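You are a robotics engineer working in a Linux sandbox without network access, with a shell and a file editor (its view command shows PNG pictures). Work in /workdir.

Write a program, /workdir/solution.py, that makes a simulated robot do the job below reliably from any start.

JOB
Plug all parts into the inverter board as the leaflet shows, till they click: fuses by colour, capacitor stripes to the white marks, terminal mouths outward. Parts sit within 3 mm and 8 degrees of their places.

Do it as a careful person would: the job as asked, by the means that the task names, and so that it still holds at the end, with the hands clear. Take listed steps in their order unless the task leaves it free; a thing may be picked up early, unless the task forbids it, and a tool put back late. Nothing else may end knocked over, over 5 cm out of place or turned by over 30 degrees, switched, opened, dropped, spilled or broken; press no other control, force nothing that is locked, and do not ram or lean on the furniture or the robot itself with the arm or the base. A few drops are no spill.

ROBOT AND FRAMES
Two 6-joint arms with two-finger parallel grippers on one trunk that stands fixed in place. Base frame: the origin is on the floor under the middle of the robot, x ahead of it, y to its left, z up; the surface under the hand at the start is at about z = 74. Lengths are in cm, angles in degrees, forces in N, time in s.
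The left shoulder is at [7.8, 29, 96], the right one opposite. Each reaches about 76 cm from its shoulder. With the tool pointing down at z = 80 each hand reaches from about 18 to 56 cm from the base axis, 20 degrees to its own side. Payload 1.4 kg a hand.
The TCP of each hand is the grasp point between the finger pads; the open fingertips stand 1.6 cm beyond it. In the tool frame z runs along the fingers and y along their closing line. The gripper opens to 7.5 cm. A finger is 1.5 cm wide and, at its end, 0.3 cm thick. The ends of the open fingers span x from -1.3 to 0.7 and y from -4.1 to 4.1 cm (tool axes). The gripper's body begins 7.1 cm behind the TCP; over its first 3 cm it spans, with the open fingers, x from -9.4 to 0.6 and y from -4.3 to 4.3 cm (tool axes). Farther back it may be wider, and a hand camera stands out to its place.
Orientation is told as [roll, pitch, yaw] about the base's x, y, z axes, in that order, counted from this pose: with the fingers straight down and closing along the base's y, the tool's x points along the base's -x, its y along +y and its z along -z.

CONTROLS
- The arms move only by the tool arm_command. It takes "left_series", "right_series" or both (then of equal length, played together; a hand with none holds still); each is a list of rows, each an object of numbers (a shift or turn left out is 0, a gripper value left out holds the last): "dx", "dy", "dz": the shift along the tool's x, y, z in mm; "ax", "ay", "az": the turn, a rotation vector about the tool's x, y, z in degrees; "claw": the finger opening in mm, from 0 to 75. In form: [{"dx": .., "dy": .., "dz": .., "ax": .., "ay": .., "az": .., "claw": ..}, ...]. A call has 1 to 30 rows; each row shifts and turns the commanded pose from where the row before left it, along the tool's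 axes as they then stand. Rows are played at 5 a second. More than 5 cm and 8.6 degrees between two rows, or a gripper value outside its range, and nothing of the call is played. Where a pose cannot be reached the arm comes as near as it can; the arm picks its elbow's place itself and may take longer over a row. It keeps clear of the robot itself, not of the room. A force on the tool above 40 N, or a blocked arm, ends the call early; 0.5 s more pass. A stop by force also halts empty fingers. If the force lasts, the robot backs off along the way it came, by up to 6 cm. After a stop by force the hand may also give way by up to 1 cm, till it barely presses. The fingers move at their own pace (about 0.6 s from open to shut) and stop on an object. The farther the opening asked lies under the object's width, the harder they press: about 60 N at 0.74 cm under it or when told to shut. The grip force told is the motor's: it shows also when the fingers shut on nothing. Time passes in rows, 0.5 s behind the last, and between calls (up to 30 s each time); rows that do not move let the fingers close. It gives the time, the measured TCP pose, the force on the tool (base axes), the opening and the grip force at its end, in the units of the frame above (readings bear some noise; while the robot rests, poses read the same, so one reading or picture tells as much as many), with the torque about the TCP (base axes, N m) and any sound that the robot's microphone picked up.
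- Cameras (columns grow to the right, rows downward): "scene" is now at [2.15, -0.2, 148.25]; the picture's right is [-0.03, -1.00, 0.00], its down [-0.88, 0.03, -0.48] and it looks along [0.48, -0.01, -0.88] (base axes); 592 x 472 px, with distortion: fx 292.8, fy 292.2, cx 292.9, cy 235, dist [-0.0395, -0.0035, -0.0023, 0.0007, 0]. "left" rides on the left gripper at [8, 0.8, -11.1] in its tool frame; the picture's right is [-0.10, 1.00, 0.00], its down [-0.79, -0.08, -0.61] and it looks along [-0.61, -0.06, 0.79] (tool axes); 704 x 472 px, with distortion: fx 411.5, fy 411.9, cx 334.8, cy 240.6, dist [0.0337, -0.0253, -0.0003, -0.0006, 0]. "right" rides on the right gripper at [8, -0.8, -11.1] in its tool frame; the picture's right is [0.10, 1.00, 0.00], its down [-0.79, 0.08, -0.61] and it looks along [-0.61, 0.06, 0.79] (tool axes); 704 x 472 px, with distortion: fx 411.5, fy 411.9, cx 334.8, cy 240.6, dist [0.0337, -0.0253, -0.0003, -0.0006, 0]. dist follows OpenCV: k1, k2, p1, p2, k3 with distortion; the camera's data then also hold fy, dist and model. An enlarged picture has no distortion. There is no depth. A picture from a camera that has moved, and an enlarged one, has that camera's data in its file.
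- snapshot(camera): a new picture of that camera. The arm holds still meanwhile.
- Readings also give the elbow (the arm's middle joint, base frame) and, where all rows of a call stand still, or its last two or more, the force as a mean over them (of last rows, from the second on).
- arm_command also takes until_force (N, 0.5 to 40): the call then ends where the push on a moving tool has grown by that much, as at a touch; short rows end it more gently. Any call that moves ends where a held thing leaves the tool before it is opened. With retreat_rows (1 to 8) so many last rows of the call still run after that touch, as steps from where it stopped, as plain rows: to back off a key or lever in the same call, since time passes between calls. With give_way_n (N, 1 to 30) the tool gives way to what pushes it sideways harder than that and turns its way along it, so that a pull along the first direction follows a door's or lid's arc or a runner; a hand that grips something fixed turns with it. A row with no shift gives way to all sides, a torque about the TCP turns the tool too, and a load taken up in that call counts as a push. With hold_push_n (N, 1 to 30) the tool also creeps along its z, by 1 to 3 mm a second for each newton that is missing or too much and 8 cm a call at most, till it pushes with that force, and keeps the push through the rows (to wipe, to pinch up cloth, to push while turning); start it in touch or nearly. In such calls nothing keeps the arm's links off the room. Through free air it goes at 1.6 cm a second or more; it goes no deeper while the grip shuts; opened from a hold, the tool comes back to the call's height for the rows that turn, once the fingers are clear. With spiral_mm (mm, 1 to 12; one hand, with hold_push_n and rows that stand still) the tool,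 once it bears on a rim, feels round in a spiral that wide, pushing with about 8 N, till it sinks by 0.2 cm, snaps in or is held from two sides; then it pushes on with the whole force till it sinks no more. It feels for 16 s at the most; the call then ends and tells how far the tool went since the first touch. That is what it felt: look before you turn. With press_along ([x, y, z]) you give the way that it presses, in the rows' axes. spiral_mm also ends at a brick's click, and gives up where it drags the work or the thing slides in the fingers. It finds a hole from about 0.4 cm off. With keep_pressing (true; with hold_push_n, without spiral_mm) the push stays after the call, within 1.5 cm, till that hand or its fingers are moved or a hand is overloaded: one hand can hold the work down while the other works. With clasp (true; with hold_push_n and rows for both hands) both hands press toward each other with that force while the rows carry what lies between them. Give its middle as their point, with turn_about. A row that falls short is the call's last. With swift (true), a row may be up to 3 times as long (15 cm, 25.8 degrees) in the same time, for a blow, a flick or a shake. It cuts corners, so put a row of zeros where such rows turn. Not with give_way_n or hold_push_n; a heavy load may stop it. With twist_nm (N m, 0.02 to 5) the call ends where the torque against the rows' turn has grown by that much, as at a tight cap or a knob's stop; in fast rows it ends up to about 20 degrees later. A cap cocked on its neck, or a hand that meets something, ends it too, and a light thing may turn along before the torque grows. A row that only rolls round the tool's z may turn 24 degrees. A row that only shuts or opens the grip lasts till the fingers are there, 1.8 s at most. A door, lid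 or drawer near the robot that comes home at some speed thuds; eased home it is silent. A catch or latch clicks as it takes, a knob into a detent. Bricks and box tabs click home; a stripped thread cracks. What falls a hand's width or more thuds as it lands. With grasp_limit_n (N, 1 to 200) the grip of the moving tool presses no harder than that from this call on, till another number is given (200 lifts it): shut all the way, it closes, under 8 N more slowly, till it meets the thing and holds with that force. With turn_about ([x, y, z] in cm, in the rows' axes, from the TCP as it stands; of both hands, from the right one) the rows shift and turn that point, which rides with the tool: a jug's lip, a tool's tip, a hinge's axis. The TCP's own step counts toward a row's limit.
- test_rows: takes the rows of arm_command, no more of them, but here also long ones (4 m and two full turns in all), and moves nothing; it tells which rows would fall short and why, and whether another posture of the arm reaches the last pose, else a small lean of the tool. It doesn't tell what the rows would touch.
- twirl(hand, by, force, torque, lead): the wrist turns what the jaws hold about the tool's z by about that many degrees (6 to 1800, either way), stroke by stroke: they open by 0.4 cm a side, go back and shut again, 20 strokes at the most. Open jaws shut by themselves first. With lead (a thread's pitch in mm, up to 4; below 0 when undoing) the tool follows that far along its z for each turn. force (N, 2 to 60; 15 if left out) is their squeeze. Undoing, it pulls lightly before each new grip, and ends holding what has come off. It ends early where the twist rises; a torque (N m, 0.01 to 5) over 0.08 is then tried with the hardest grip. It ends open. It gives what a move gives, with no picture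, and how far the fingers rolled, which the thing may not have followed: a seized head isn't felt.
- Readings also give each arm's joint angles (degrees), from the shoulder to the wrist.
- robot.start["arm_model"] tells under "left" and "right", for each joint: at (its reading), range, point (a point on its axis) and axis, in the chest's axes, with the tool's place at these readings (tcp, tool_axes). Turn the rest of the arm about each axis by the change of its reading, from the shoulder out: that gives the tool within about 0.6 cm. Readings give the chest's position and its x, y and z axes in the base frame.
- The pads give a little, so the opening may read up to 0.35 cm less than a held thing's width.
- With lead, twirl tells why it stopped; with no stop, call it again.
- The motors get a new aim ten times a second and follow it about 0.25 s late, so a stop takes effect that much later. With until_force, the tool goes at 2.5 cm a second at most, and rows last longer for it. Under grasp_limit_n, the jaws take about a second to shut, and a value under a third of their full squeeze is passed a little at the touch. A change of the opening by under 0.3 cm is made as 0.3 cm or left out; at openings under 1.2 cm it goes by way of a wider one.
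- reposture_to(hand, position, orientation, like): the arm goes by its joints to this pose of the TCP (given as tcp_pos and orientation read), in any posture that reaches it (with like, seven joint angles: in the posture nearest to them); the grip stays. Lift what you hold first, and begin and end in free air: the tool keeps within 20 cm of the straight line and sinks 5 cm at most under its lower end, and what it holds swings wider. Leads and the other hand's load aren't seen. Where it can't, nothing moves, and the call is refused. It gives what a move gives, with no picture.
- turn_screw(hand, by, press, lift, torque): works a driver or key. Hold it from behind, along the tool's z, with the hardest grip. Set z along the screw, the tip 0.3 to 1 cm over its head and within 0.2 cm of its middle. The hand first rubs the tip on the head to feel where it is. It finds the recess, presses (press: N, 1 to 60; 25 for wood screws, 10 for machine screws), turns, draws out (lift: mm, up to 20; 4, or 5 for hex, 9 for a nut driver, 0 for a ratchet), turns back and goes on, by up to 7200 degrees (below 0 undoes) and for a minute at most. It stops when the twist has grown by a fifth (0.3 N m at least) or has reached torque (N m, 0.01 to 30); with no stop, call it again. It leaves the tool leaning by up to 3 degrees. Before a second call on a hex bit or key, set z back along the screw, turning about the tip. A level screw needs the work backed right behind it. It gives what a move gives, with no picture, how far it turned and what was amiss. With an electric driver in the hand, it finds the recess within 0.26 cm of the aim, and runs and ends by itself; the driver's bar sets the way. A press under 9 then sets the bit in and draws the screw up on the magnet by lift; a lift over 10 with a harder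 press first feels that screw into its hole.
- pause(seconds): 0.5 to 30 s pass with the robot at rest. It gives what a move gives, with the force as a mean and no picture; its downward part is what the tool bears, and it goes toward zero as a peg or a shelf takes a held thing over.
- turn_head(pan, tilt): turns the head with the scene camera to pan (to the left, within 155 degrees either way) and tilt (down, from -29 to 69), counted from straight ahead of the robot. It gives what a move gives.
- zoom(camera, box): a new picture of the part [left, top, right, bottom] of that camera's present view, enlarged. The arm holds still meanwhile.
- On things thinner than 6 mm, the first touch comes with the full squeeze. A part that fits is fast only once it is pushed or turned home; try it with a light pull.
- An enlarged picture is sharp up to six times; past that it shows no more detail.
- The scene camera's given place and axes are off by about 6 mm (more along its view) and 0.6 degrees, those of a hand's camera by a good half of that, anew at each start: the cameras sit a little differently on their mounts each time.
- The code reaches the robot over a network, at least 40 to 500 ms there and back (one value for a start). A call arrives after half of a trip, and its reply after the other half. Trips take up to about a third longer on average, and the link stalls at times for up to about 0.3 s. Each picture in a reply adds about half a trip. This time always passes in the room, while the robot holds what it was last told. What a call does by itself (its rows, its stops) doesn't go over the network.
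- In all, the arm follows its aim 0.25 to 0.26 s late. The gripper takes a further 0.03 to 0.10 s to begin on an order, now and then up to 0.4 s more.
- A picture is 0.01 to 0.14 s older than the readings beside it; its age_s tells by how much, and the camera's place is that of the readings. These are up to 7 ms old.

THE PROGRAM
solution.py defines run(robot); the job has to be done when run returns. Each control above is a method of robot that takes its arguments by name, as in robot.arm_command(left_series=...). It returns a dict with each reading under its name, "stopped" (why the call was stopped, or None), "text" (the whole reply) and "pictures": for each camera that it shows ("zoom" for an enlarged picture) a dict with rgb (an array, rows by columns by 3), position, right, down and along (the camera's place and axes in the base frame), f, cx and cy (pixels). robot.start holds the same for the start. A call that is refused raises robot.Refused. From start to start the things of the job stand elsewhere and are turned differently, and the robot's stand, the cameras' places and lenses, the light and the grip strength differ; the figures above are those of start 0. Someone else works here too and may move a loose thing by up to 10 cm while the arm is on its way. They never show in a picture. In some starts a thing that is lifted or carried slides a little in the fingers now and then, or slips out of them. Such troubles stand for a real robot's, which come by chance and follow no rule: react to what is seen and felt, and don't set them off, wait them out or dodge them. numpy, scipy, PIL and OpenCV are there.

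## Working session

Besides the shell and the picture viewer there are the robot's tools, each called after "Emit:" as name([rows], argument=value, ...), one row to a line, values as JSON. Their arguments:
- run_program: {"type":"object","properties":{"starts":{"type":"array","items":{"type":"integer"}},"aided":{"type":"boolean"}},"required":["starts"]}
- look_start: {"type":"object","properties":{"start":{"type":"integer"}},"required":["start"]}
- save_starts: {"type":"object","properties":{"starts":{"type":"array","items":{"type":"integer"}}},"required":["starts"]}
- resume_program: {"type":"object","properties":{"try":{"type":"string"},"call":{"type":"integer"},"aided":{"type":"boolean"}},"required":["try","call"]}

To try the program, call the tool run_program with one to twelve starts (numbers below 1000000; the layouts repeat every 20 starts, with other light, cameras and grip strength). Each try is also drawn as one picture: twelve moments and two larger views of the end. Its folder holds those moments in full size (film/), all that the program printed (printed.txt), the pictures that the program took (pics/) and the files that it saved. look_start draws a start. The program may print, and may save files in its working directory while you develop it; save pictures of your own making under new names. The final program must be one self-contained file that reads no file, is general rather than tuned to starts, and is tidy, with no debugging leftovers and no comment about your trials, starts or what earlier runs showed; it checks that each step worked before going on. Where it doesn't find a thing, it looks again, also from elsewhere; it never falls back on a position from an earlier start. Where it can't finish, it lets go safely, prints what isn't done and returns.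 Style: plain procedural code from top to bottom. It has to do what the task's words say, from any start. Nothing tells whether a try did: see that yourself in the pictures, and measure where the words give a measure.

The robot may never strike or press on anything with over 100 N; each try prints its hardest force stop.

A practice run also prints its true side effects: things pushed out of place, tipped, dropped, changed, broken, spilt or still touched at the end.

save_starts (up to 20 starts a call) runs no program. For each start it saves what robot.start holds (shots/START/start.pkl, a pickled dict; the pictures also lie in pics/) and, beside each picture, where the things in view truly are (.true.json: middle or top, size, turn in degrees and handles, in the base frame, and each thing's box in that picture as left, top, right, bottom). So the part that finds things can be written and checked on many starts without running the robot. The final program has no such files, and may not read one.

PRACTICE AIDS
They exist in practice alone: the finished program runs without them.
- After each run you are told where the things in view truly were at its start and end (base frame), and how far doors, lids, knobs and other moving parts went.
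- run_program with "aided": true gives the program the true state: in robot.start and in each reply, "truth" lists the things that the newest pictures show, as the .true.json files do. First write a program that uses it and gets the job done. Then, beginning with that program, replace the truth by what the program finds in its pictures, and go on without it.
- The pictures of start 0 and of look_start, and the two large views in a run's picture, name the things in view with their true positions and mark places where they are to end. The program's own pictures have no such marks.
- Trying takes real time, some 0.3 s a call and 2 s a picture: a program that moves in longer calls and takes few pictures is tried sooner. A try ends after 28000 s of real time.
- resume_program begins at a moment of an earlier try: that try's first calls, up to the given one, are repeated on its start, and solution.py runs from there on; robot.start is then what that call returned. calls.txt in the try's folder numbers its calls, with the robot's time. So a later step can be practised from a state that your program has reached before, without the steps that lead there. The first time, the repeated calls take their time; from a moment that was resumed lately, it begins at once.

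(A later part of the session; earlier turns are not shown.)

Emit:
run_program(starts=[120,121,123,126,127,135,136,137,128,133,134,139])

```text
start 120: the program ran to its end; ended at 1131 s after 576 calls; force stops 0; side effects: none; picture: runs/046_start120/film.png
truly, at the start (base frame, cm): smoothing capacitor middle [55.0, 34.1, 75.2], turned -141.0 degrees; smoothing capacitor middle [33.4, 14.5, 77.0], turned -91.0 degrees; smoothing capacitor middle [40.6, 14.3, 77.0], turned -91.0 degrees; heat sink middle [60.8, -27.9, 75.2], turned 28.0 degrees; drive transformer middle [71.3, -32.7, 75.5], turned -133.0 degrees; ring choke middle [56.0, 12.3, 74.8], turned -39.0 degrees; changeover relay middle [58.8, -15.0, 75.0], turned -89.0 degrees; changeover relay middle [34.6, -32.2, 76.6], turned -94.0 degrees; blade fuse middle [26.3, 27.7, 74.4], turned 128.0 degrees; blade fuse middle [49.1, 32.9, 74.4], turned -65.0 degrees; blade fuse middle [26.2, 14.6, 75.9], turned -91.0 degrees; driver module middle [54.3, -7.4, 74.6], turned -89.0 degrees; terminal plug middle [41.8, -32.6, 75.9], turned -94.0 degrees; terminal plug middle [24.6, -10.0, 74.8], turned -144.0 degrees; parts holder middle [37.1, 17.8, 74.7], turned -91.0 degrees; parts holder middle [38.4, -29.0, 74.7], turned -94.0 degrees
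truly, at the end (base frame, cm): smoothing capacitor middle [47.7, 5.5, 77.9], turned -90.0 degrees; smoothing capacitor middle [47.7, -4.2, 77.9], turned -90.0 degrees; smoothing capacitor middle [47.7, 0.7, 77.9], turned -90.0 degrees; heat sink middle [47.9, -11.0, 77.5], turned -90.0 degrees; drive transformer middle [42.3, 5.0, 77.4], turned -90.0 degrees; ring choke middle [42.3, -0.9, 77.6], turned -90.0 degrees; changeover relay middle [42.5, -11.6, 78.5], turned -90.0 degrees; changeover relay middle [42.5, -6.5, 78.5], turned -90.0 degrees; blade fuse middle [37.7, 5.7, 78.0], turned -90.0 degrees; blade fuse middle [37.7, 1.3, 78.0], turned -90.0 degrees; blade fuse middle [37.7, -3.1, 78.1], turned -90.0 degrees; driver module middle [37.5, -9.5, 78.2], turned -90.0 degrees; terminal plug middle [42.7, -16.3, 77.7], turned -90.0 degrees; terminal plug middle [37.7, -16.3, 77.7], turned -90.0 degrees; multimeter middle [28.5, 51.5, 75.1], turned -90.0 degrees; fuse tin middle [39.0, 50.5, 75.0], turned -90.0 degrees
All parts are plugged in.

start 121: the program ran to its end; ended at 1215 s after 602 calls; force stops 0; side effects: none; picture: runs/046_start121/film.png
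truly, at the start (base frame, cm): smoothing capacitor middle [65.2, 32.8, 75.2], turned 64.0 degrees; smoothing capacitor middle [34.7, 24.3, 77.0], turned -92.0 degrees; smoothing capacitor middle [41.9, 24.1, 77.0], turned -92.0 degrees; heat sink middle [56.2, -5.1, 75.2], turned 2.0 degrees; drive transformer middle [61.8, -21.5, 75.5], turned 130.0 degrees; ring choke middle [57.1, 10.2, 74.8], turned 21.0 degrees; changeover relay middle [25.5, -4.2, 75.0], turned 6.0 degrees; changeover relay middle [28.8, 7.7, 75.0], turned 64.0 degrees; blade fuse middle [34.8, 37.4, 74.4], turned 166.0 degrees; blade fuse middle [48.5, 44.7, 74.4], turned -22.0 degrees; blade fuse middle [27.5, 24.5, 75.9], turned -92.0 degrees; driver module middle [27.4, 16.4, 74.6], turned 36.0 degrees; terminal plug middle [44.4, -20.9, 75.9], turned -90.0 degrees; terminal plug middle [30.0, -20.8, 75.9], turned -90.0 degrees; parts holder middle [38.4, 27.6, 74.7], turned -92.0 degrees; parts holder middle [40.9, -17.5, 74.7], turned -90.0 degrees
truly, at the end (base frame, cm): smoothing capacitor middle [47.7, 15.5, 77.9], turned -90.0 degrees; smoothing capacitor middle [47.7, 5.9, 77.9], turned -90.0 degrees; smoothing capacitor middle [47.7, 10.6, 77.9], turned -90.0 degrees; heat sink middle [47.9, -1.0, 77.5], turned -90.0 degrees; drive transformer middle [42.3, 15.0, 77.4], turned -90.0 degrees; ring choke middle [42.3, 9.2, 77.7], turned -90.0 degrees; changeover relay middle [42.5, 3.5, 78.5], turned -90.0 degrees; changeover relay middle [42.5, -1.5, 78.5], turned -90.0 degrees; blade fuse middle [37.7, 15.7, 78.0], turned -90.0 degrees; blade fuse middle [37.7, 11.3, 78.0], turned -90.0 degrees; blade fuse middle [37.7, 6.9, 78.1], turned -90.0 degrees; driver module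 middle [37.5, 0.5, 78.2], turned -90.0 degrees; terminal plug middle [42.7, -6.3, 77.7], turned -90.0 degrees; terminal plug middle [37.7, -6.3, 77.7], turned -90.0 degrees; multimeter middle [28.5, 61.5, 75.1], turned -90.0 degrees; tray middle [34.5, 49.0, 75.1], turned -90.0 degrees
All parts are plugged in.

start 123: the program ran to its end; ended at 1013 s after 529 calls; force stops 0; side effects: none; picture: runs/046_start123/film.png
truly, at the start (base frame, cm): smoothing capacitor middle [51.3, 28.6, 77.0], turned -90.0 degrees; smoothing capacitor middle [30.9, 15.3, 75.2], turned 156.0 degrees; smoothing capacitor middle [44.1, 21.8, 77.0], turned -90.0 degrees; heat sink middle [55.5, -10.1, 75.2], turned 71.0 degrees; ring choke middle [28.5, 1.6, 74.8], turned 37.0 degrees; changeover relay middle [57.8, -19.4, 75.0], turned -110.0 degrees; changeover relay middle [30.1, -11.3, 75.0], turned -144.0 degrees; blade fuse middle [29.7, 28.6, 75.9], turned -90.0 degrees; blade fuse middle [36.6, 35.5, 74.4], turned 57.0 degrees; blade fuse middle [25.6, 14.1, 74.4], turned -137.0 degrees; driver module middle [34.5, -20.7, 76.4], turned -85.0 degrees; terminal plug middle [42.3, -26.9, 75.9], turned -85.0 degrees; terminal plug middle [28.0, -28.2, 75.9], turned -85.0 degrees; parts holder middle [38.4, -23.8, 74.7], turned -85.0 degrees; parts holder middle [40.5, 25.2, 74.7], turned -90.0 degrees; tray middle [34.5, 44.0, 75.1], turned -90.0 degrees
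truly, at the end (base frame, cm): smoothing capacitor middle [47.7, 0.9, 77.9], turned -90.0 degrees; smoothing capacitor middle [47.7, 10.5, 77.9], turned -90.0 degrees; smoothing capacitor middle [47.7, 5.6, 77.9], turned -90.0 degrees; heat sink middle [47.9, -6.0, 77.5], turned -90.0 degrees; drive transformer middle [42.3, 10.0, 77.4], turned -90.0 degrees; ring choke middle [42.3, 4.1, 77.6], turned -90.0 degrees; changeover relay middle [42.5, -6.5, 78.5], turned -90.0 degrees; changeover relay middle [42.5, -1.6, 78.5], turned -90.0 degrees; blade fuse middle [37.7, 10.7, 78.1], turned -90.0 degrees; blade fuse middle [37.7, 6.3, 78.0], turned -90.0 degrees; blade fuse middle [37.7, 1.9, 78.1], turned -90.0 degrees; driver module middle [37.5, -4.5, 78.1], turned -90.0 degrees; terminal plug middle [37.7, -11.3, 77.7], turned -90.0 degrees; terminal plug middle [42.7, -11.3, 77.7], turned -90.0 degrees; multimeter middle [28.5, 56.5, 75.1], turned -90.0 degrees; tray middle [34.5, 44.0, 75.1], turned -90.0 degrees
All parts are plugged in.

start 126: the program ran to its end; ended at 1244 s after 567 calls; force stops 0; side effects: none; picture: runs/046_start126/film.png
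truly, at the start (base frame, cm): smoothing capacitor middle [61.6, 9.7, 75.2], turned -177.0 degrees; smoothing capacitor middle [38.7, 10.8, 77.0], turned -89.0 degrees; smoothing capacitor middle [45.9, 10.8, 77.0], turned -89.0 degrees; heat sink middle [62.8, -1.3, 75.2], turned -89.0 degrees; drive transformer middle [33.1, -14.6, 75.5], turned -105.0 degrees; ring choke middle [42.2, 24.6, 74.8], turned 145.0 degrees; changeover relay middle [36.9, -23.7, 75.4], turned -43.0 degrees; changeover relay middle [69.7, -29.6, 75.0], turned -56.0 degrees; blade fuse middle [31.5, 17.5, 75.9], turned -89.0 degrees; blade fuse middle [62.3, 25.6, 74.4], turned 16.0 degrees; blade fuse middle [31.5, 10.7, 75.9], turned -89.0 degrees; driver module middle [37.0, -5.5, 74.9], turned -111.0 degrees; terminal plug middle [49.1, -38.5, 75.9], turned -86.0 degrees; terminal plug middle [29.1, -22.5, 74.8], turned -175.0 degrees; multimeter middle [33.5, 46.5, 75.1], turned -90.0 degrees; tray middle [39.5, 34.0, 75.1], turned -90.0 degrees
truly, at the end (base frame, cm): smoothing capacitor middle [52.7, 0.5, 77.9], turned -90.0 degrees; smoothing capacitor middle [52.7, -9.1, 77.9], turned -90.0 degrees; smoothing capacitor middle [52.7, -4.3, 77.9], turned -90.0 degrees; heat sink middle [52.9, -16.0, 77.5], turned -90.0 degrees; drive transformer middle [47.3, 0.0, 77.4], turned -90.0 degrees; ring choke middle [47.3, -5.9, 77.6], turned -90.0 degrees; changeover relay middle [47.5, -11.5, 78.5], turned -90.0 degrees; changeover relay middle [47.5, -16.5, 78.5], turned -90.0 degrees; blade fuse middle [42.7, 0.7, 78.1], turned -90.0 degrees; blade fuse middle [42.7, -3.7, 78.1], turned -90.0 degrees; blade fuse middle [42.7, -8.1, 78.1], turned -90.0 degrees; driver module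 middle [42.5, -14.5, 78.2], turned -90.0 degrees; terminal plug middle [47.7, -21.3, 77.7], turned -90.0 degrees; terminal plug middle [42.7, -21.3, 77.6], turned -90.0 degrees; multimeter middle [33.5, 46.5, 75.1], turned -90.0 degrees; fuse tin middle [44.0, 45.5, 75.0], turned -90.0 degrees
All parts are plugged in.

start 127: the program ran to its end; ended at 1545 s after 667 calls; force stops 0; side effects: none; picture: runs/046_start127/film.png
truly, at the start (base frame, cm): smoothing capacitor middle [53.9, 29.7, 75.2], turned -98.0 degrees; smoothing capacitor middle [32.0, 6.5, 75.2], turned 97.0 degrees; smoothing capacitor middle [50.8, 15.6, 77.0], turned -90.0 degrees; heat sink middle [76.1, -26.1, 75.2], turned 137.0 degrees; drive transformer middle [35.6, -4.7, 75.5], turned 130.0 degrees; ring choke middle [54.9, 36.8, 74.8], turned 54.0 degrees; changeover relay middle [62.5, 4.1, 75.0], turned -37.0 degrees; changeover relay middle [39.3, -30.6, 76.6], turned -100.0 degrees; blade fuse middle [28.1, 24.4, 74.4], turned -166.0 degrees; blade fuse middle [30.0, 16.9, 74.4], turned -9.0 degrees; blade fuse middle [36.4, 15.6, 75.9], turned -90.0 degrees; driver module middle [57.6, -14.3, 74.9], turned 81.0 degrees; terminal plug middle [46.4, -31.9, 75.9], turned -100.0 degrees; terminal plug middle [32.2, -29.3, 75.9], turned -100.0 degrees; parts holder middle [43.5, -27.9, 74.7], turned -100.0 degrees; parts holder middle [47.2, 19.0, 74.7], turned -90.0 degrees
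truly, at the end (base frame, cm): smoothing capacitor middle [52.7, 5.4, 77.9], turned -90.0 degrees; smoothing capacitor middle [52.7, 0.7, 77.9], turned -90.0 degrees; smoothing capacitor middle [52.7, -4.1, 77.9], turned -90.0 degrees; heat sink middle [52.9, -11.0, 77.5], turned -90.0 degrees; drive transformer middle [47.3, 5.0, 77.4], turned -90.0 degrees; ring choke middle [47.3, -0.9, 77.6], turned -90.0 degrees; changeover relay middle [47.5, -11.6, 78.5], turned -90.0 degrees; changeover relay middle [47.6, -6.5, 78.5], turned -90.0 degrees; blade fuse middle [42.7, 5.7, 78.1], turned -90.0 degrees; blade fuse middle [42.7, 1.3, 78.0], turned -90.0 degrees; blade fuse middle [42.7, -3.1, 78.1], turned -90.0 degrees; driver module middle [42.5, -9.5, 78.2], turned -90.0 degrees; terminal plug middle [42.7, -16.3, 77.7], turned -90.0 degrees; terminal plug middle [47.7, -16.3, 77.7], turned -90.0 degrees; multimeter middle [33.5, 51.5, 75.1], turned -90.0 degrees; tray middle [39.5, 39.0, 75.1], turned -90.0 degrees
Trying again: the grip on the driver missed
All parts are plugged in.

start 135: the program ran to its end; ended at 1235 s after 566 calls; force stops 0; side effects: none; picture: runs/046_start135/film.png
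truly, at the start (base frame, cm): smoothing capacitor middle [62.4, 29.4, 75.2], turned 23.0 degrees; smoothing capacitor middle [36.9, 21.8, 77.0], turned -90.0 degrees; smoothing capacitor middle [44.1, 21.8, 77.0], turned -90.0 degrees; heat sink middle [25.4, 3.0, 75.2], turned 76.0 degrees; drive transformer middle [56.2, -8.3, 75.5], turned 31.0 degrees; ring choke middle [54.1, 40.1, 74.8], turned 85.0 degrees; changeover relay middle [29.1, -9.3, 75.0], turned -175.0 degrees; changeover relay middle [36.9, -28.3, 76.6], turned -90.0 degrees; blade fuse middle [29.7, 28.6, 75.9], turned -90.0 degrees; blade fuse middle [45.5, 35.7, 74.4], turned -24.0 degrees; blade fuse middle [31.4, 7.2, 74.4], turned 35.0 degrees; driver module middle [36.8, -21.5, 76.4], turned -90.0 degrees; terminal plug middle [44.1, -28.3, 75.9], turned -90.0 degrees; terminal plug middle [29.7, -28.4, 75.9], turned -90.0 degrees; parts holder middle [40.4, -24.9, 74.7], turned -90.0 degrees; parts holder middle [40.5, 25.2, 74.7], turned -90.0 degrees
truly, at the end (base frame, cm): smoothing capacitor middle [47.7, 10.5, 77.9], turned -90.0 degrees; smoothing capacitor middle [47.7, 0.9, 77.9], turned -90.0 degrees; smoothing capacitor middle [47.7, 5.7, 77.9], turned -90.0 degrees; heat sink middle [47.9, -6.0, 77.5], turned -90.0 degrees; drive transformer middle [42.3, 10.0, 77.4], turned -90.0 degrees; ring choke middle [42.3, 4.2, 77.7], turned -90.0 degrees; changeover relay middle [42.5, -6.5, 78.5], turned -90.0 degrees; changeover relay middle [42.5, -1.5, 78.5], turned -90.0 degrees; blade fuse middle [37.7, 10.7, 78.0], turned -90.0 degrees; blade fuse middle [37.7, 6.2, 78.1], turned -90.0 degrees; blade fuse middle [37.7, 1.9, 78.0], turned -90.0 degrees; driver module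 middle [37.5, -4.5, 78.2], turned -90.0 degrees; terminal plug middle [37.7, -11.3, 77.7], turned -90.0 degrees; terminal plug middle [42.7, -11.3, 77.7], turned -90.0 degrees; multimeter middle [28.5, 56.5, 75.1], turned -90.0 degrees; tray middle [34.5, 44.0, 75.1], turned -90.0 degrees
All parts are plugged in.

start 136: the program ran to its end; ended at 1157 s after 613 calls; force stops 0; side effects: none; picture: runs/046_start136/film.png
truly, at the start (base frame, cm): smoothing capacitor middle [59.8, 32.7, 75.2], turned -24.0 degrees; smoothing capacitor middle [30.9, 24.1, 77.0], turned -81.0 degrees; smoothing capacitor middle [38.0, 25.2, 77.0], turned -81.0 degrees; heat sink middle [45.2, -23.0, 76.7], turned -90.0 degrees; drive transformer middle [56.7, -23.8, 75.5], turned 53.0 degrees; ring choke middle [53.2, 17.6, 74.8], turned 169.0 degrees; changeover relay middle [52.3, 11.4, 75.0], turned 65.0 degrees; changeover relay middle [51.5, -2.2, 75.0], turned 136.0 degrees; blade fuse middle [22.8, 39.9, 74.4], turned -75.0 degrees; blade fuse middle [54.8, 41.7, 74.4], turned -12.0 degrees; blade fuse middle [23.8, 23.1, 75.9], turned -81.0 degrees; driver module middle [24.7, 10.9, 74.6], turned -35.0 degrees; terminal plug middle [38.0, -23.1, 75.9], turned -90.0 degrees; terminal plug middle [23.6, -23.1, 75.9], turned -90.0 degrees; parts holder middle [34.0, 28.0, 74.7], turned -81.0 degrees; parts holder middle [34.4, -19.7, 74.7], turned -90.0 degrees
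truly, at the end (base frame, cm): smoothing capacitor middle [42.7, 15.5, 77.9], turned -90.0 degrees; smoothing capacitor middle [42.7, 5.9, 77.9], turned -90.0 degrees; smoothing capacitor middle [42.7, 10.7, 77.9], turned -90.0 degrees; heat sink middle [42.9, -1.0, 77.5], turned -90.0 degrees; drive transformer middle [37.3, 15.0, 77.4], turned -90.0 degrees; ring choke middle [37.3, 9.1, 77.6], turned -90.0 degrees; changeover relay middle [37.4, 3.5, 78.5], turned -90.0 degrees; changeover relay middle [37.5, -1.5, 78.6], turned -90.0 degrees; blade fuse middle [32.7, 15.7, 78.0], turned -90.0 degrees; blade fuse middle [32.7, 11.3, 78.1], turned -90.0 degrees; blade fuse middle [32.7, 6.9, 78.0], turned -90.0 degrees; driver module middle [32.5, 0.5, 78.2], turned -90.0 degrees; terminal plug middle [37.7, -6.3, 77.7], turned -90.0 degrees; terminal plug middle [32.7, -6.3, 77.7], turned -90.0 degrees; multimeter middle [23.5, 61.5, 75.1], turned -90.0 degrees; tray middle [29.4, 49.5, 75.1], turned -91.0 degrees
Trying again: the grip on the yellow fuse missed
All parts are plugged in.

start 137: the program ran to its end; ended at 1100 s after 592 calls; force stops 0; side effects: none; picture: runs/046_start137/film.png
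truly, at the start (base frame, cm): smoothing capacitor middle [52.8, 23.4, 77.0], turned -91.0 degrees; smoothing capacitor middle [38.3, 16.7, 77.0], turned -91.0 degrees; smoothing capacitor middle [45.5, 16.7, 77.0], turned -91.0 degrees; heat sink middle [61.3, -29.7, 75.2], turned -152.0 degrees; drive transformer middle [43.2, -26.9, 76.5], turned -86.0 degrees; ring choke middle [27.2, -0.6, 74.8], turned -46.0 degrees; changeover relay middle [56.7, -5.3, 75.0], turned 147.0 degrees; changeover relay middle [56.1, -15.5, 75.0], turned 134.0 degrees; blade fuse middle [31.2, 23.6, 75.9], turned -91.0 degrees; blade fuse middle [48.8, 32.1, 74.4], turned -160.0 degrees; blade fuse middle [31.1, 16.8, 75.9], turned -91.0 degrees; driver module middle [31.4, -18.1, 74.6], turned 107.0 degrees; terminal plug middle [43.7, -33.6, 75.9], turned -86.0 degrees; terminal plug middle [26.7, -10.4, 74.8], turned 145.0 degrees; parts holder middle [39.9, -30.5, 74.7], turned -86.0 degrees; parts holder middle [41.9, 20.1, 74.7], turned -91.0 degrees
truly, at the end (base frame, cm): smoothing capacitor middle [47.7, 5.5, 77.9], turned -90.0 degrees; smoothing capacitor middle [47.7, 0.7, 77.8], turned -90.0 degrees; smoothing capacitor middle [47.7, -4.1, 77.9], turned -90.0 degrees; heat sink middle [47.9, -11.0, 77.5], turned -90.0 degrees; drive transformer middle [42.3, 5.0, 77.4], turned -90.0 degrees; ring choke middle [42.3, -0.9, 77.6], turned -90.0 degrees; changeover relay middle [42.5, -11.5, 78.5], turned -90.0 degrees; changeover relay middle [42.5, -6.6, 78.5], turned -90.0 degrees; blade fuse middle [37.7, 5.7, 78.0], turned -90.0 degrees; blade fuse middle [37.7, 1.2, 78.1], turned -90.0 degrees; blade fuse middle [37.7, -3.1, 78.0], turned -90.0 degrees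; driver module middle [37.5, -9.5, 78.2], turned -90.0 degrees; terminal plug middle [42.7, -16.3, 77.7], turned -90.0 degrees; terminal plug middle [37.7, -16.3, 77.7], turned -90.0 degrees; multimeter middle [28.5, 51.5, 75.1], turned -90.0 degrees; fuse tin middle [39.0, 50.5, 75.0], turned -90.0 degrees
All parts are plugged in.

start 128: the program ran to its end; ended at 1284 s after 937 calls; force stops 0; side effects: none; picture: runs/046_start128/film.png
truly, at the start (base frame, cm): smoothing capacitor middle [54.9, 26.6, 75.2], turned -38.0 degrees; smoothing capacitor middle [31.9, 16.8, 77.0], turned -90.0 degrees; smoothing capacitor middle [41.7, 12.6, 75.2], turned 88.0 degrees; heat sink middle [60.0, -32.5, 75.2], turned -149.0 degrees; drive transformer middle [54.9, -15.6, 75.5], turned -103.0 degrees; ring choke middle [20.6, 0.3, 74.8], turned 11.0 degrees; changeover relay middle [54.4, -21.7, 75.0], turned 112.0 degrees; changeover relay middle [52.5, -4.3, 75.0], turned 161.0 degrees; blade fuse middle [26.9, 30.1, 74.4], turned 83.0 degrees; blade fuse middle [39.1, 23.6, 75.9], turned -90.0 degrees; blade fuse middle [24.7, 16.8, 75.9], turned -90.0 degrees; driver module middle [22.4, -15.6, 74.6], turned 6.0 degrees; terminal plug middle [36.9, -33.4, 75.9], turned -99.0 degrees; terminal plug middle [22.6, -31.2, 75.9], turned -99.0 degrees; parts holder middle [33.8, -29.5, 74.7], turned -99.0 degrees; parts holder middle [35.5, 20.2, 74.7], turned -90.0 degrees
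truly, at the end (base frame, cm): smoothing capacitor middle [42.7, 0.7, 77.9], turned -90.0 degrees; smoothing capacitor middle [42.7, -4.1, 77.9], turned -90.0 degrees; smoothing capacitor middle [42.7, 5.5, 77.9], turned -90.0 degrees; heat sink middle [42.9, -11.0, 77.5], turned -90.0 degrees; drive transformer middle [37.3, 5.0, 77.4], turned -90.0 degrees; ring choke middle [37.3, -0.9, 77.6], turned -90.0 degrees; changeover relay middle [37.5, -6.5, 78.5], turned -90.0 degrees; changeover relay middle [37.5, -11.5, 78.5], turned -90.0 degrees; blade fuse middle [32.7, 5.7, 78.0], turned -90.0 degrees; blade fuse middle [32.7, 1.3, 78.0], turned -90.0 degrees; blade fuse middle [32.7, -3.1, 78.0], turned -90.0 degrees; driver module middle [32.5, -9.5, 78.2], turned -90.0 degrees; terminal plug middle [37.7, -16.3, 77.7], turned -90.0 degrees; terminal plug middle [32.7, -16.3, 77.6], turned -90.0 degrees; multimeter middle [23.5, 51.5, 75.1], turned -90.0 degrees; fuse tin middle [34.0, 50.5, 75.0], turned -90.0 degrees
Trying again: the left arm was stopped: stopped in row 8 (left hand): the held thing left the tool; the commanded pose is now the measured one
All parts are plugged in.

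start 133: the program ran to its end; ended at 1915 s after 952 calls; force stops 1, the hardest at 40 N; side effects: none; picture: runs/046_start133/film.png
truly, at the start (base frame, cm): smoothing capacitor middle [51.7, 38.9, 75.2], turned -61.0 degrees; smoothing capacitor middle [34.4, 21.2, 77.0], turned -88.0 degrees; smoothing capacitor middle [41.6, 21.5, 77.0], turned -88.0 degrees; heat sink middle [67.1, -21.0, 75.2], turned -173.0 degrees; drive transformer middle [53.0, -14.1, 75.5], turned -77.0 degrees; ring choke middle [19.4, 2.6, 74.8], turned 60.0 degrees; changeover relay middle [54.2, -0.4, 75.0], turned -169.0 degrees; changeover relay middle [26.1, 4.0, 75.0], turned -41.0 degrees; blade fuse middle [27.0, 27.8, 75.9], turned -88.0 degrees; blade fuse middle [41.3, 28.3, 75.9], turned -88.0 degrees; blade fuse middle [18.8, 8.4, 74.4], turned 156.0 degrees; driver module middle [54.5, -29.9, 74.6], turned 162.0 degrees; terminal plug middle [44.1, -17.7, 74.8], turned 60.0 degrees; terminal plug middle [28.0, -8.8, 75.2], turned 180.0 degrees; parts holder middle [36.0, -25.5, 74.7], turned -90.0 degrees; parts holder middle [37.9, 24.8, 74.7], turned -88.0 degrees
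truly, at the end (base frame, cm): smoothing capacitor middle [42.7, 10.5, 77.9], turned -90.0 degrees; smoothing capacitor middle [42.7, 0.9, 77.9], turned -90.0 degrees; smoothing capacitor middle [42.7, 5.7, 77.9], turned -90.0 degrees; heat sink middle [42.9, -6.0, 77.5], turned -91.0 degrees; drive transformer middle [37.3, 10.0, 77.4], turned -90.0 degrees; ring choke middle [37.3, 4.0, 77.6], turned -90.0 degrees; changeover relay middle [37.6, -6.5, 78.5], turned -90.0 degrees; changeover relay middle [37.5, -1.5, 78.5], turned -90.0 degrees; blade fuse middle [32.7, 10.7, 78.1], turned -90.0 degrees; blade fuse middle [32.7, 6.3, 78.0], turned -90.0 degrees; blade fuse middle [32.7, 1.9, 78.0], turned -90.0 degrees; driver module middle [32.6, -4.5, 78.2], turned -90.0 degrees; terminal plug middle [32.7, -11.3, 77.7], turned -90.0 degrees; terminal plug middle [37.7, -11.3, 77.6], turned -90.0 degrees; multimeter middle [23.5, 56.5, 75.1], turned -90.0 degrees; tray middle [29.5, 44.0, 75.1], turned -90.0 degrees
Trying again: the left arm was stopped: stopped in row 6 (left hand): the force on the tool passed its limit at 40 N (the readings are from after the stop); the commanded pose is now the measured one
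Trying again: the relay is not where it was
Trying again: the terminal does not find its holes
Trying again: the terminal is not where it was
All parts are plugged in.

start 134: the program ran to its end; ended at 1450 s after 726 calls; force stops 0; side effects: none; picture: runs/046_start134/film.png
truly, at the start (base frame, cm): smoothing capacitor middle [63.7, 31.8, 75.2], turned -9.0 degrees; smoothing capacitor middle [46.7, 13.6, 75.2], turned 88.0 degrees; smoothing capacitor middle [45.9, 18.3, 77.0], turned -88.0 degrees; heat sink middle [62.4, -11.3, 75.2], turned 18.0 degrees; drive transformer middle [49.1, -25.8, 76.5], turned -90.0 degrees; ring choke middle [30.2, -1.6, 74.8], turned 128.0 degrees; changeover relay middle [31.4, -12.9, 75.0], turned 67.0 degrees; changeover relay middle [43.7, -39.1, 75.0], turned 6.0 degrees; blade fuse middle [31.3, 24.5, 75.9], turned -88.0 degrees; blade fuse middle [45.7, 25.1, 75.9], turned -88.0 degrees; blade fuse middle [30.7, 11.2, 74.4], turned -28.0 degrees; driver module middle [61.7, -2.2, 74.6], turned -102.0 degrees; terminal plug middle [49.1, -32.6, 75.9], turned -90.0 degrees; terminal plug middle [32.3, -18.8, 74.8], turned -89.0 degrees; parts holder middle [42.2, 21.5, 74.7], turned -88.0 degrees; parts holder middle [45.5, -29.2, 74.7], turned -90.0 degrees
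truly, at the end (base frame, cm): smoothing capacitor middle [52.6, 0.7, 77.9], turned -90.0 degrees; smoothing capacitor middle [52.7, 5.5, 77.9], turned -90.0 degrees; smoothing capacitor middle [52.7, -4.1, 77.9], turned -90.0 degrees; heat sink middle [52.9, -11.0, 77.5], turned -90.0 degrees; drive transformer middle [47.3, 5.0, 77.4], turned -90.0 degrees; ring choke middle [47.3, -1.0, 77.6], turned -90.0 degrees; changeover relay middle [47.5, -6.5, 78.5], turned -90.0 degrees; changeover relay middle [47.5, -11.5, 78.5], turned -90.0 degrees; blade fuse middle [42.7, 5.7, 78.0], turned -90.0 degrees; blade fuse middle [42.7, 1.3, 78.1], turned -90.0 degrees; blade fuse middle [42.7, -3.1, 78.0], turned -90.0 degrees; driver module middle [42.5, -9.6, 78.2], turned -90.0 degrees; terminal plug middle [47.7, -16.3, 77.7], turned -90.0 degrees; terminal plug middle [42.7, -16.3, 77.7], turned -90.0 degrees; multimeter middle [33.5, 51.5, 75.1], turned -90.0 degrees; tray middle [39.5, 39.0, 75.1], turned -90.0 degrees
Trying again: the left arm was stopped: out of reach
All parts are plugged in.

start 139: the program ran to its end; ended at 1926 s after 831 calls; force stops 1, the hardest at 40 N; side effects: none; picture: runs/046_start139/film.png
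truly, at the start (base frame, cm): smoothing capacitor middle [66.6, 24.2, 75.2], turned -63.0 degrees; smoothing capacitor middle [41.9, 21.8, 77.0], turned -90.0 degrees; smoothing capacitor middle [49.1, 21.8, 77.0], turned -90.0 degrees; heat sink middle [60.9, -23.1, 75.2], turned 60.0 degrees; drive transformer middle [59.0, -13.5, 75.5], turned -113.0 degrees; ring choke middle [33.0, 4.0, 74.8], turned -34.0 degrees; changeover relay middle [35.1, -11.7, 75.0], turned 7.0 degrees; changeover relay middle [61.7, -1.3, 75.0], turned 52.0 degrees; blade fuse middle [33.2, 34.0, 74.4], turned 131.0 degrees; blade fuse middle [64.8, 31.7, 74.4], turned 120.0 degrees; blade fuse middle [34.7, 21.8, 75.9], turned -90.0 degrees; driver module middle [31.8, -4.0, 74.6], turned 1.0 degrees; terminal plug middle [43.8, -26.5, 75.9], turned -89.0 degrees; terminal plug middle [29.4, -26.6, 75.9], turned -89.0 degrees; multimeter middle [33.5, 56.5, 75.1], turned -90.0 degrees; tray middle [39.5, 44.0, 75.1], turned -90.0 degrees
truly, at the end (base frame, cm): smoothing capacitor middle [52.7, 10.5, 77.9], turned -90.0 degrees; smoothing capacitor middle [52.7, 5.7, 77.9], turned -90.0 degrees; smoothing capacitor middle [52.7, 0.9, 77.9], turned -90.0 degrees; heat sink middle [52.9, -6.0, 77.5], turned -90.0 degrees; drive transformer middle [47.3, 10.0, 77.4], turned -90.0 degrees; ring choke middle [47.3, 4.1, 77.6], turned -90.0 degrees; changeover relay middle [47.4, -1.5, 78.5], turned -90.0 degrees; changeover relay middle [47.5, -6.5, 78.5], turned -90.0 degrees; blade fuse middle [42.7, 10.7, 78.1], turned -90.0 degrees; blade fuse middle [42.7, 6.3, 78.1], turned -90.0 degrees; blade fuse middle [42.7, 1.9, 78.0], turned -90.0 degrees; driver module middle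 [42.5, -4.6, 78.2], turned -90.0 degrees; terminal plug middle [42.7, -11.3, 77.7], turned -90.0 degrees; terminal plug middle [47.7, -11.3, 77.7], turned -90.0 degrees; multimeter middle [33.5, 56.5, 75.1], turned -90.0 degrees; tray middle [39.5, 44.0, 75.1], turned -90.0 degrees
Trying again: the left arm was stopped: stopped in row 5 (left hand): the force on the tool passed its limit at 40 N (the readings are from after the stop); the commanded pose is now the measured one
All parts are plugged in.
```

```bash
cd /workdir; cmp solution.py tmp/final_v9.py && echo same; wc solution.py; ls runs | tail -15; ls runs/046_start133
```

```text
same
  2362  15314 112151 solution.py
045_start71
045_start73
045_start74
046_start120
046_start121
046_start123
046_start126
046_start127
046_start128
046_start133
046_start134
046_start135
046_start136
046_start137
046_start139
calls.txt
film
film.png
pics
printed.txt
solution.py
```

View /workdir/runs/046_start133/film.png

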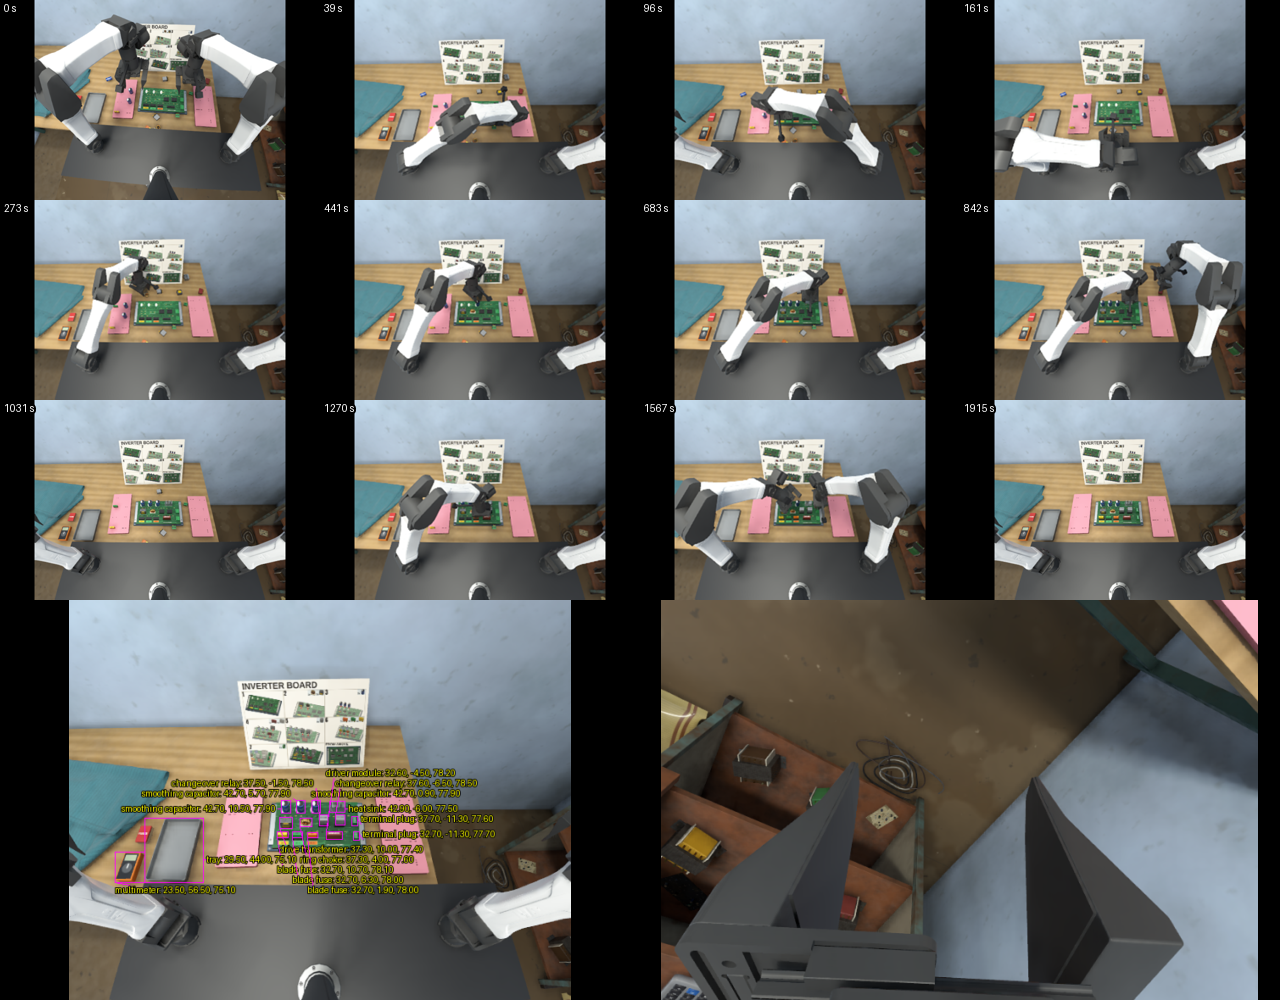

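```bash
cd /workdir; for d in runs/046_*; do echo "== $d"; cat $d/printed.txt | cut -c1-170 | head -20; done; grep -n -i "stop" runs/046_start133/calls.txt | cut -c1-260 | head; head -5 runs/046_start133/calls.txt | cut -c1-200
```

```text
== runs/046_start120
All parts are plugged in.
== runs/046_start121
All parts are plugged in.
== runs/046_start123
All parts are plugged in.
== runs/046_start126
All parts are plugged in.
== runs/046_start127
Trying again: the grip on the driver missed
All parts are plugged in.
== runs/046_start128
Trying again: the left arm was stopped: stopped in row 8 (left hand): the held thing left the tool; the commanded pose is now the measured one
All parts are plugged in.
== runs/046_start133
Trying again: the left arm was stopped: stopped in row 6 (left hand): the force on the tool passed its limit at 40 N (the readings are from after the stop); the commanded
Trying again: the relay is not where it was
Trying again: the terminal does not find its holes
Trying again: the terminal is not where it was
All parts are plugged in.
== runs/046_start134
Trying again: the left arm was stopped: out of reach
All parts are plugged in.
== runs/046_start135
All parts are plugged in.
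== runs/046_start136
Trying again: the grip on the yellow fuse missed
All parts are plugged in.
== runs/046_start137
All parts are plugged in.
== runs/046_start139
Trying again: the left arm was stopped: stopped in row 5 (left hand): the force on the tool passed its limit at 40 N (the readings are from after the stop); the commanded
All parts are plugged in.
1 0.9 s reposture_to
2 1.4 s test_rows
3 4.7 s arm_command
4 5.7 s reposture_to
5 9.6 s arm_command
```

```bash
cd /workdir; ls runs/046_start139/pics | tail -8; ls runs/046_start133/pics | tail -8; grep -n "open(\|pickle\|truth\|np.load\|imread\|imwrite" solution.py | head
```

```text
879_right.json
879_right.png
883_right.json
883_right.png
887_right.json
887_right.png
893_zoom.json
893_zoom.png
988_left.json
988_left.png
995_left.json
995_left.png
996_zoom.json
996_zoom.png
999_left.json
999_left.png
```

```bash
cd /workdir; for s in 133 139 128; do ls runs/046_start$s/pics/*.png | sort -t/ -k4 -n | tail -4; done
```

```text
runs/046_start133/pics/1000_zoom.png
runs/046_start133/pics/1004_left.png
runs/046_start133/pics/1005_zoom.png
runs/046_start133/pics/1013_zoom.png
runs/046_start139/pics/879_right.png
runs/046_start139/pics/883_right.png
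runs/046_start139/pics/887_right.png
runs/046_start139/pics/893_zoom.png
runs/046_start128/pics/978_right.png
runs/046_start128/pics/982_right.png
runs/046_start128/pics/986_right.png
runs/046_start128/pics/992_zoom.png
```

View /workdir/runs/046_start133/pics/1013_zoom.png

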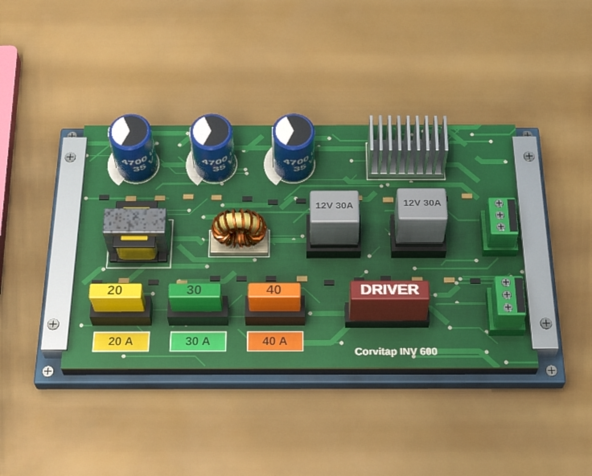

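View /workdir/runs/046_start139/pics/893_zoom.png

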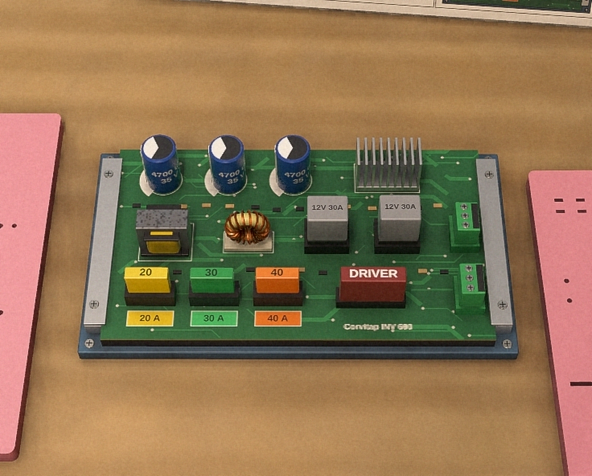

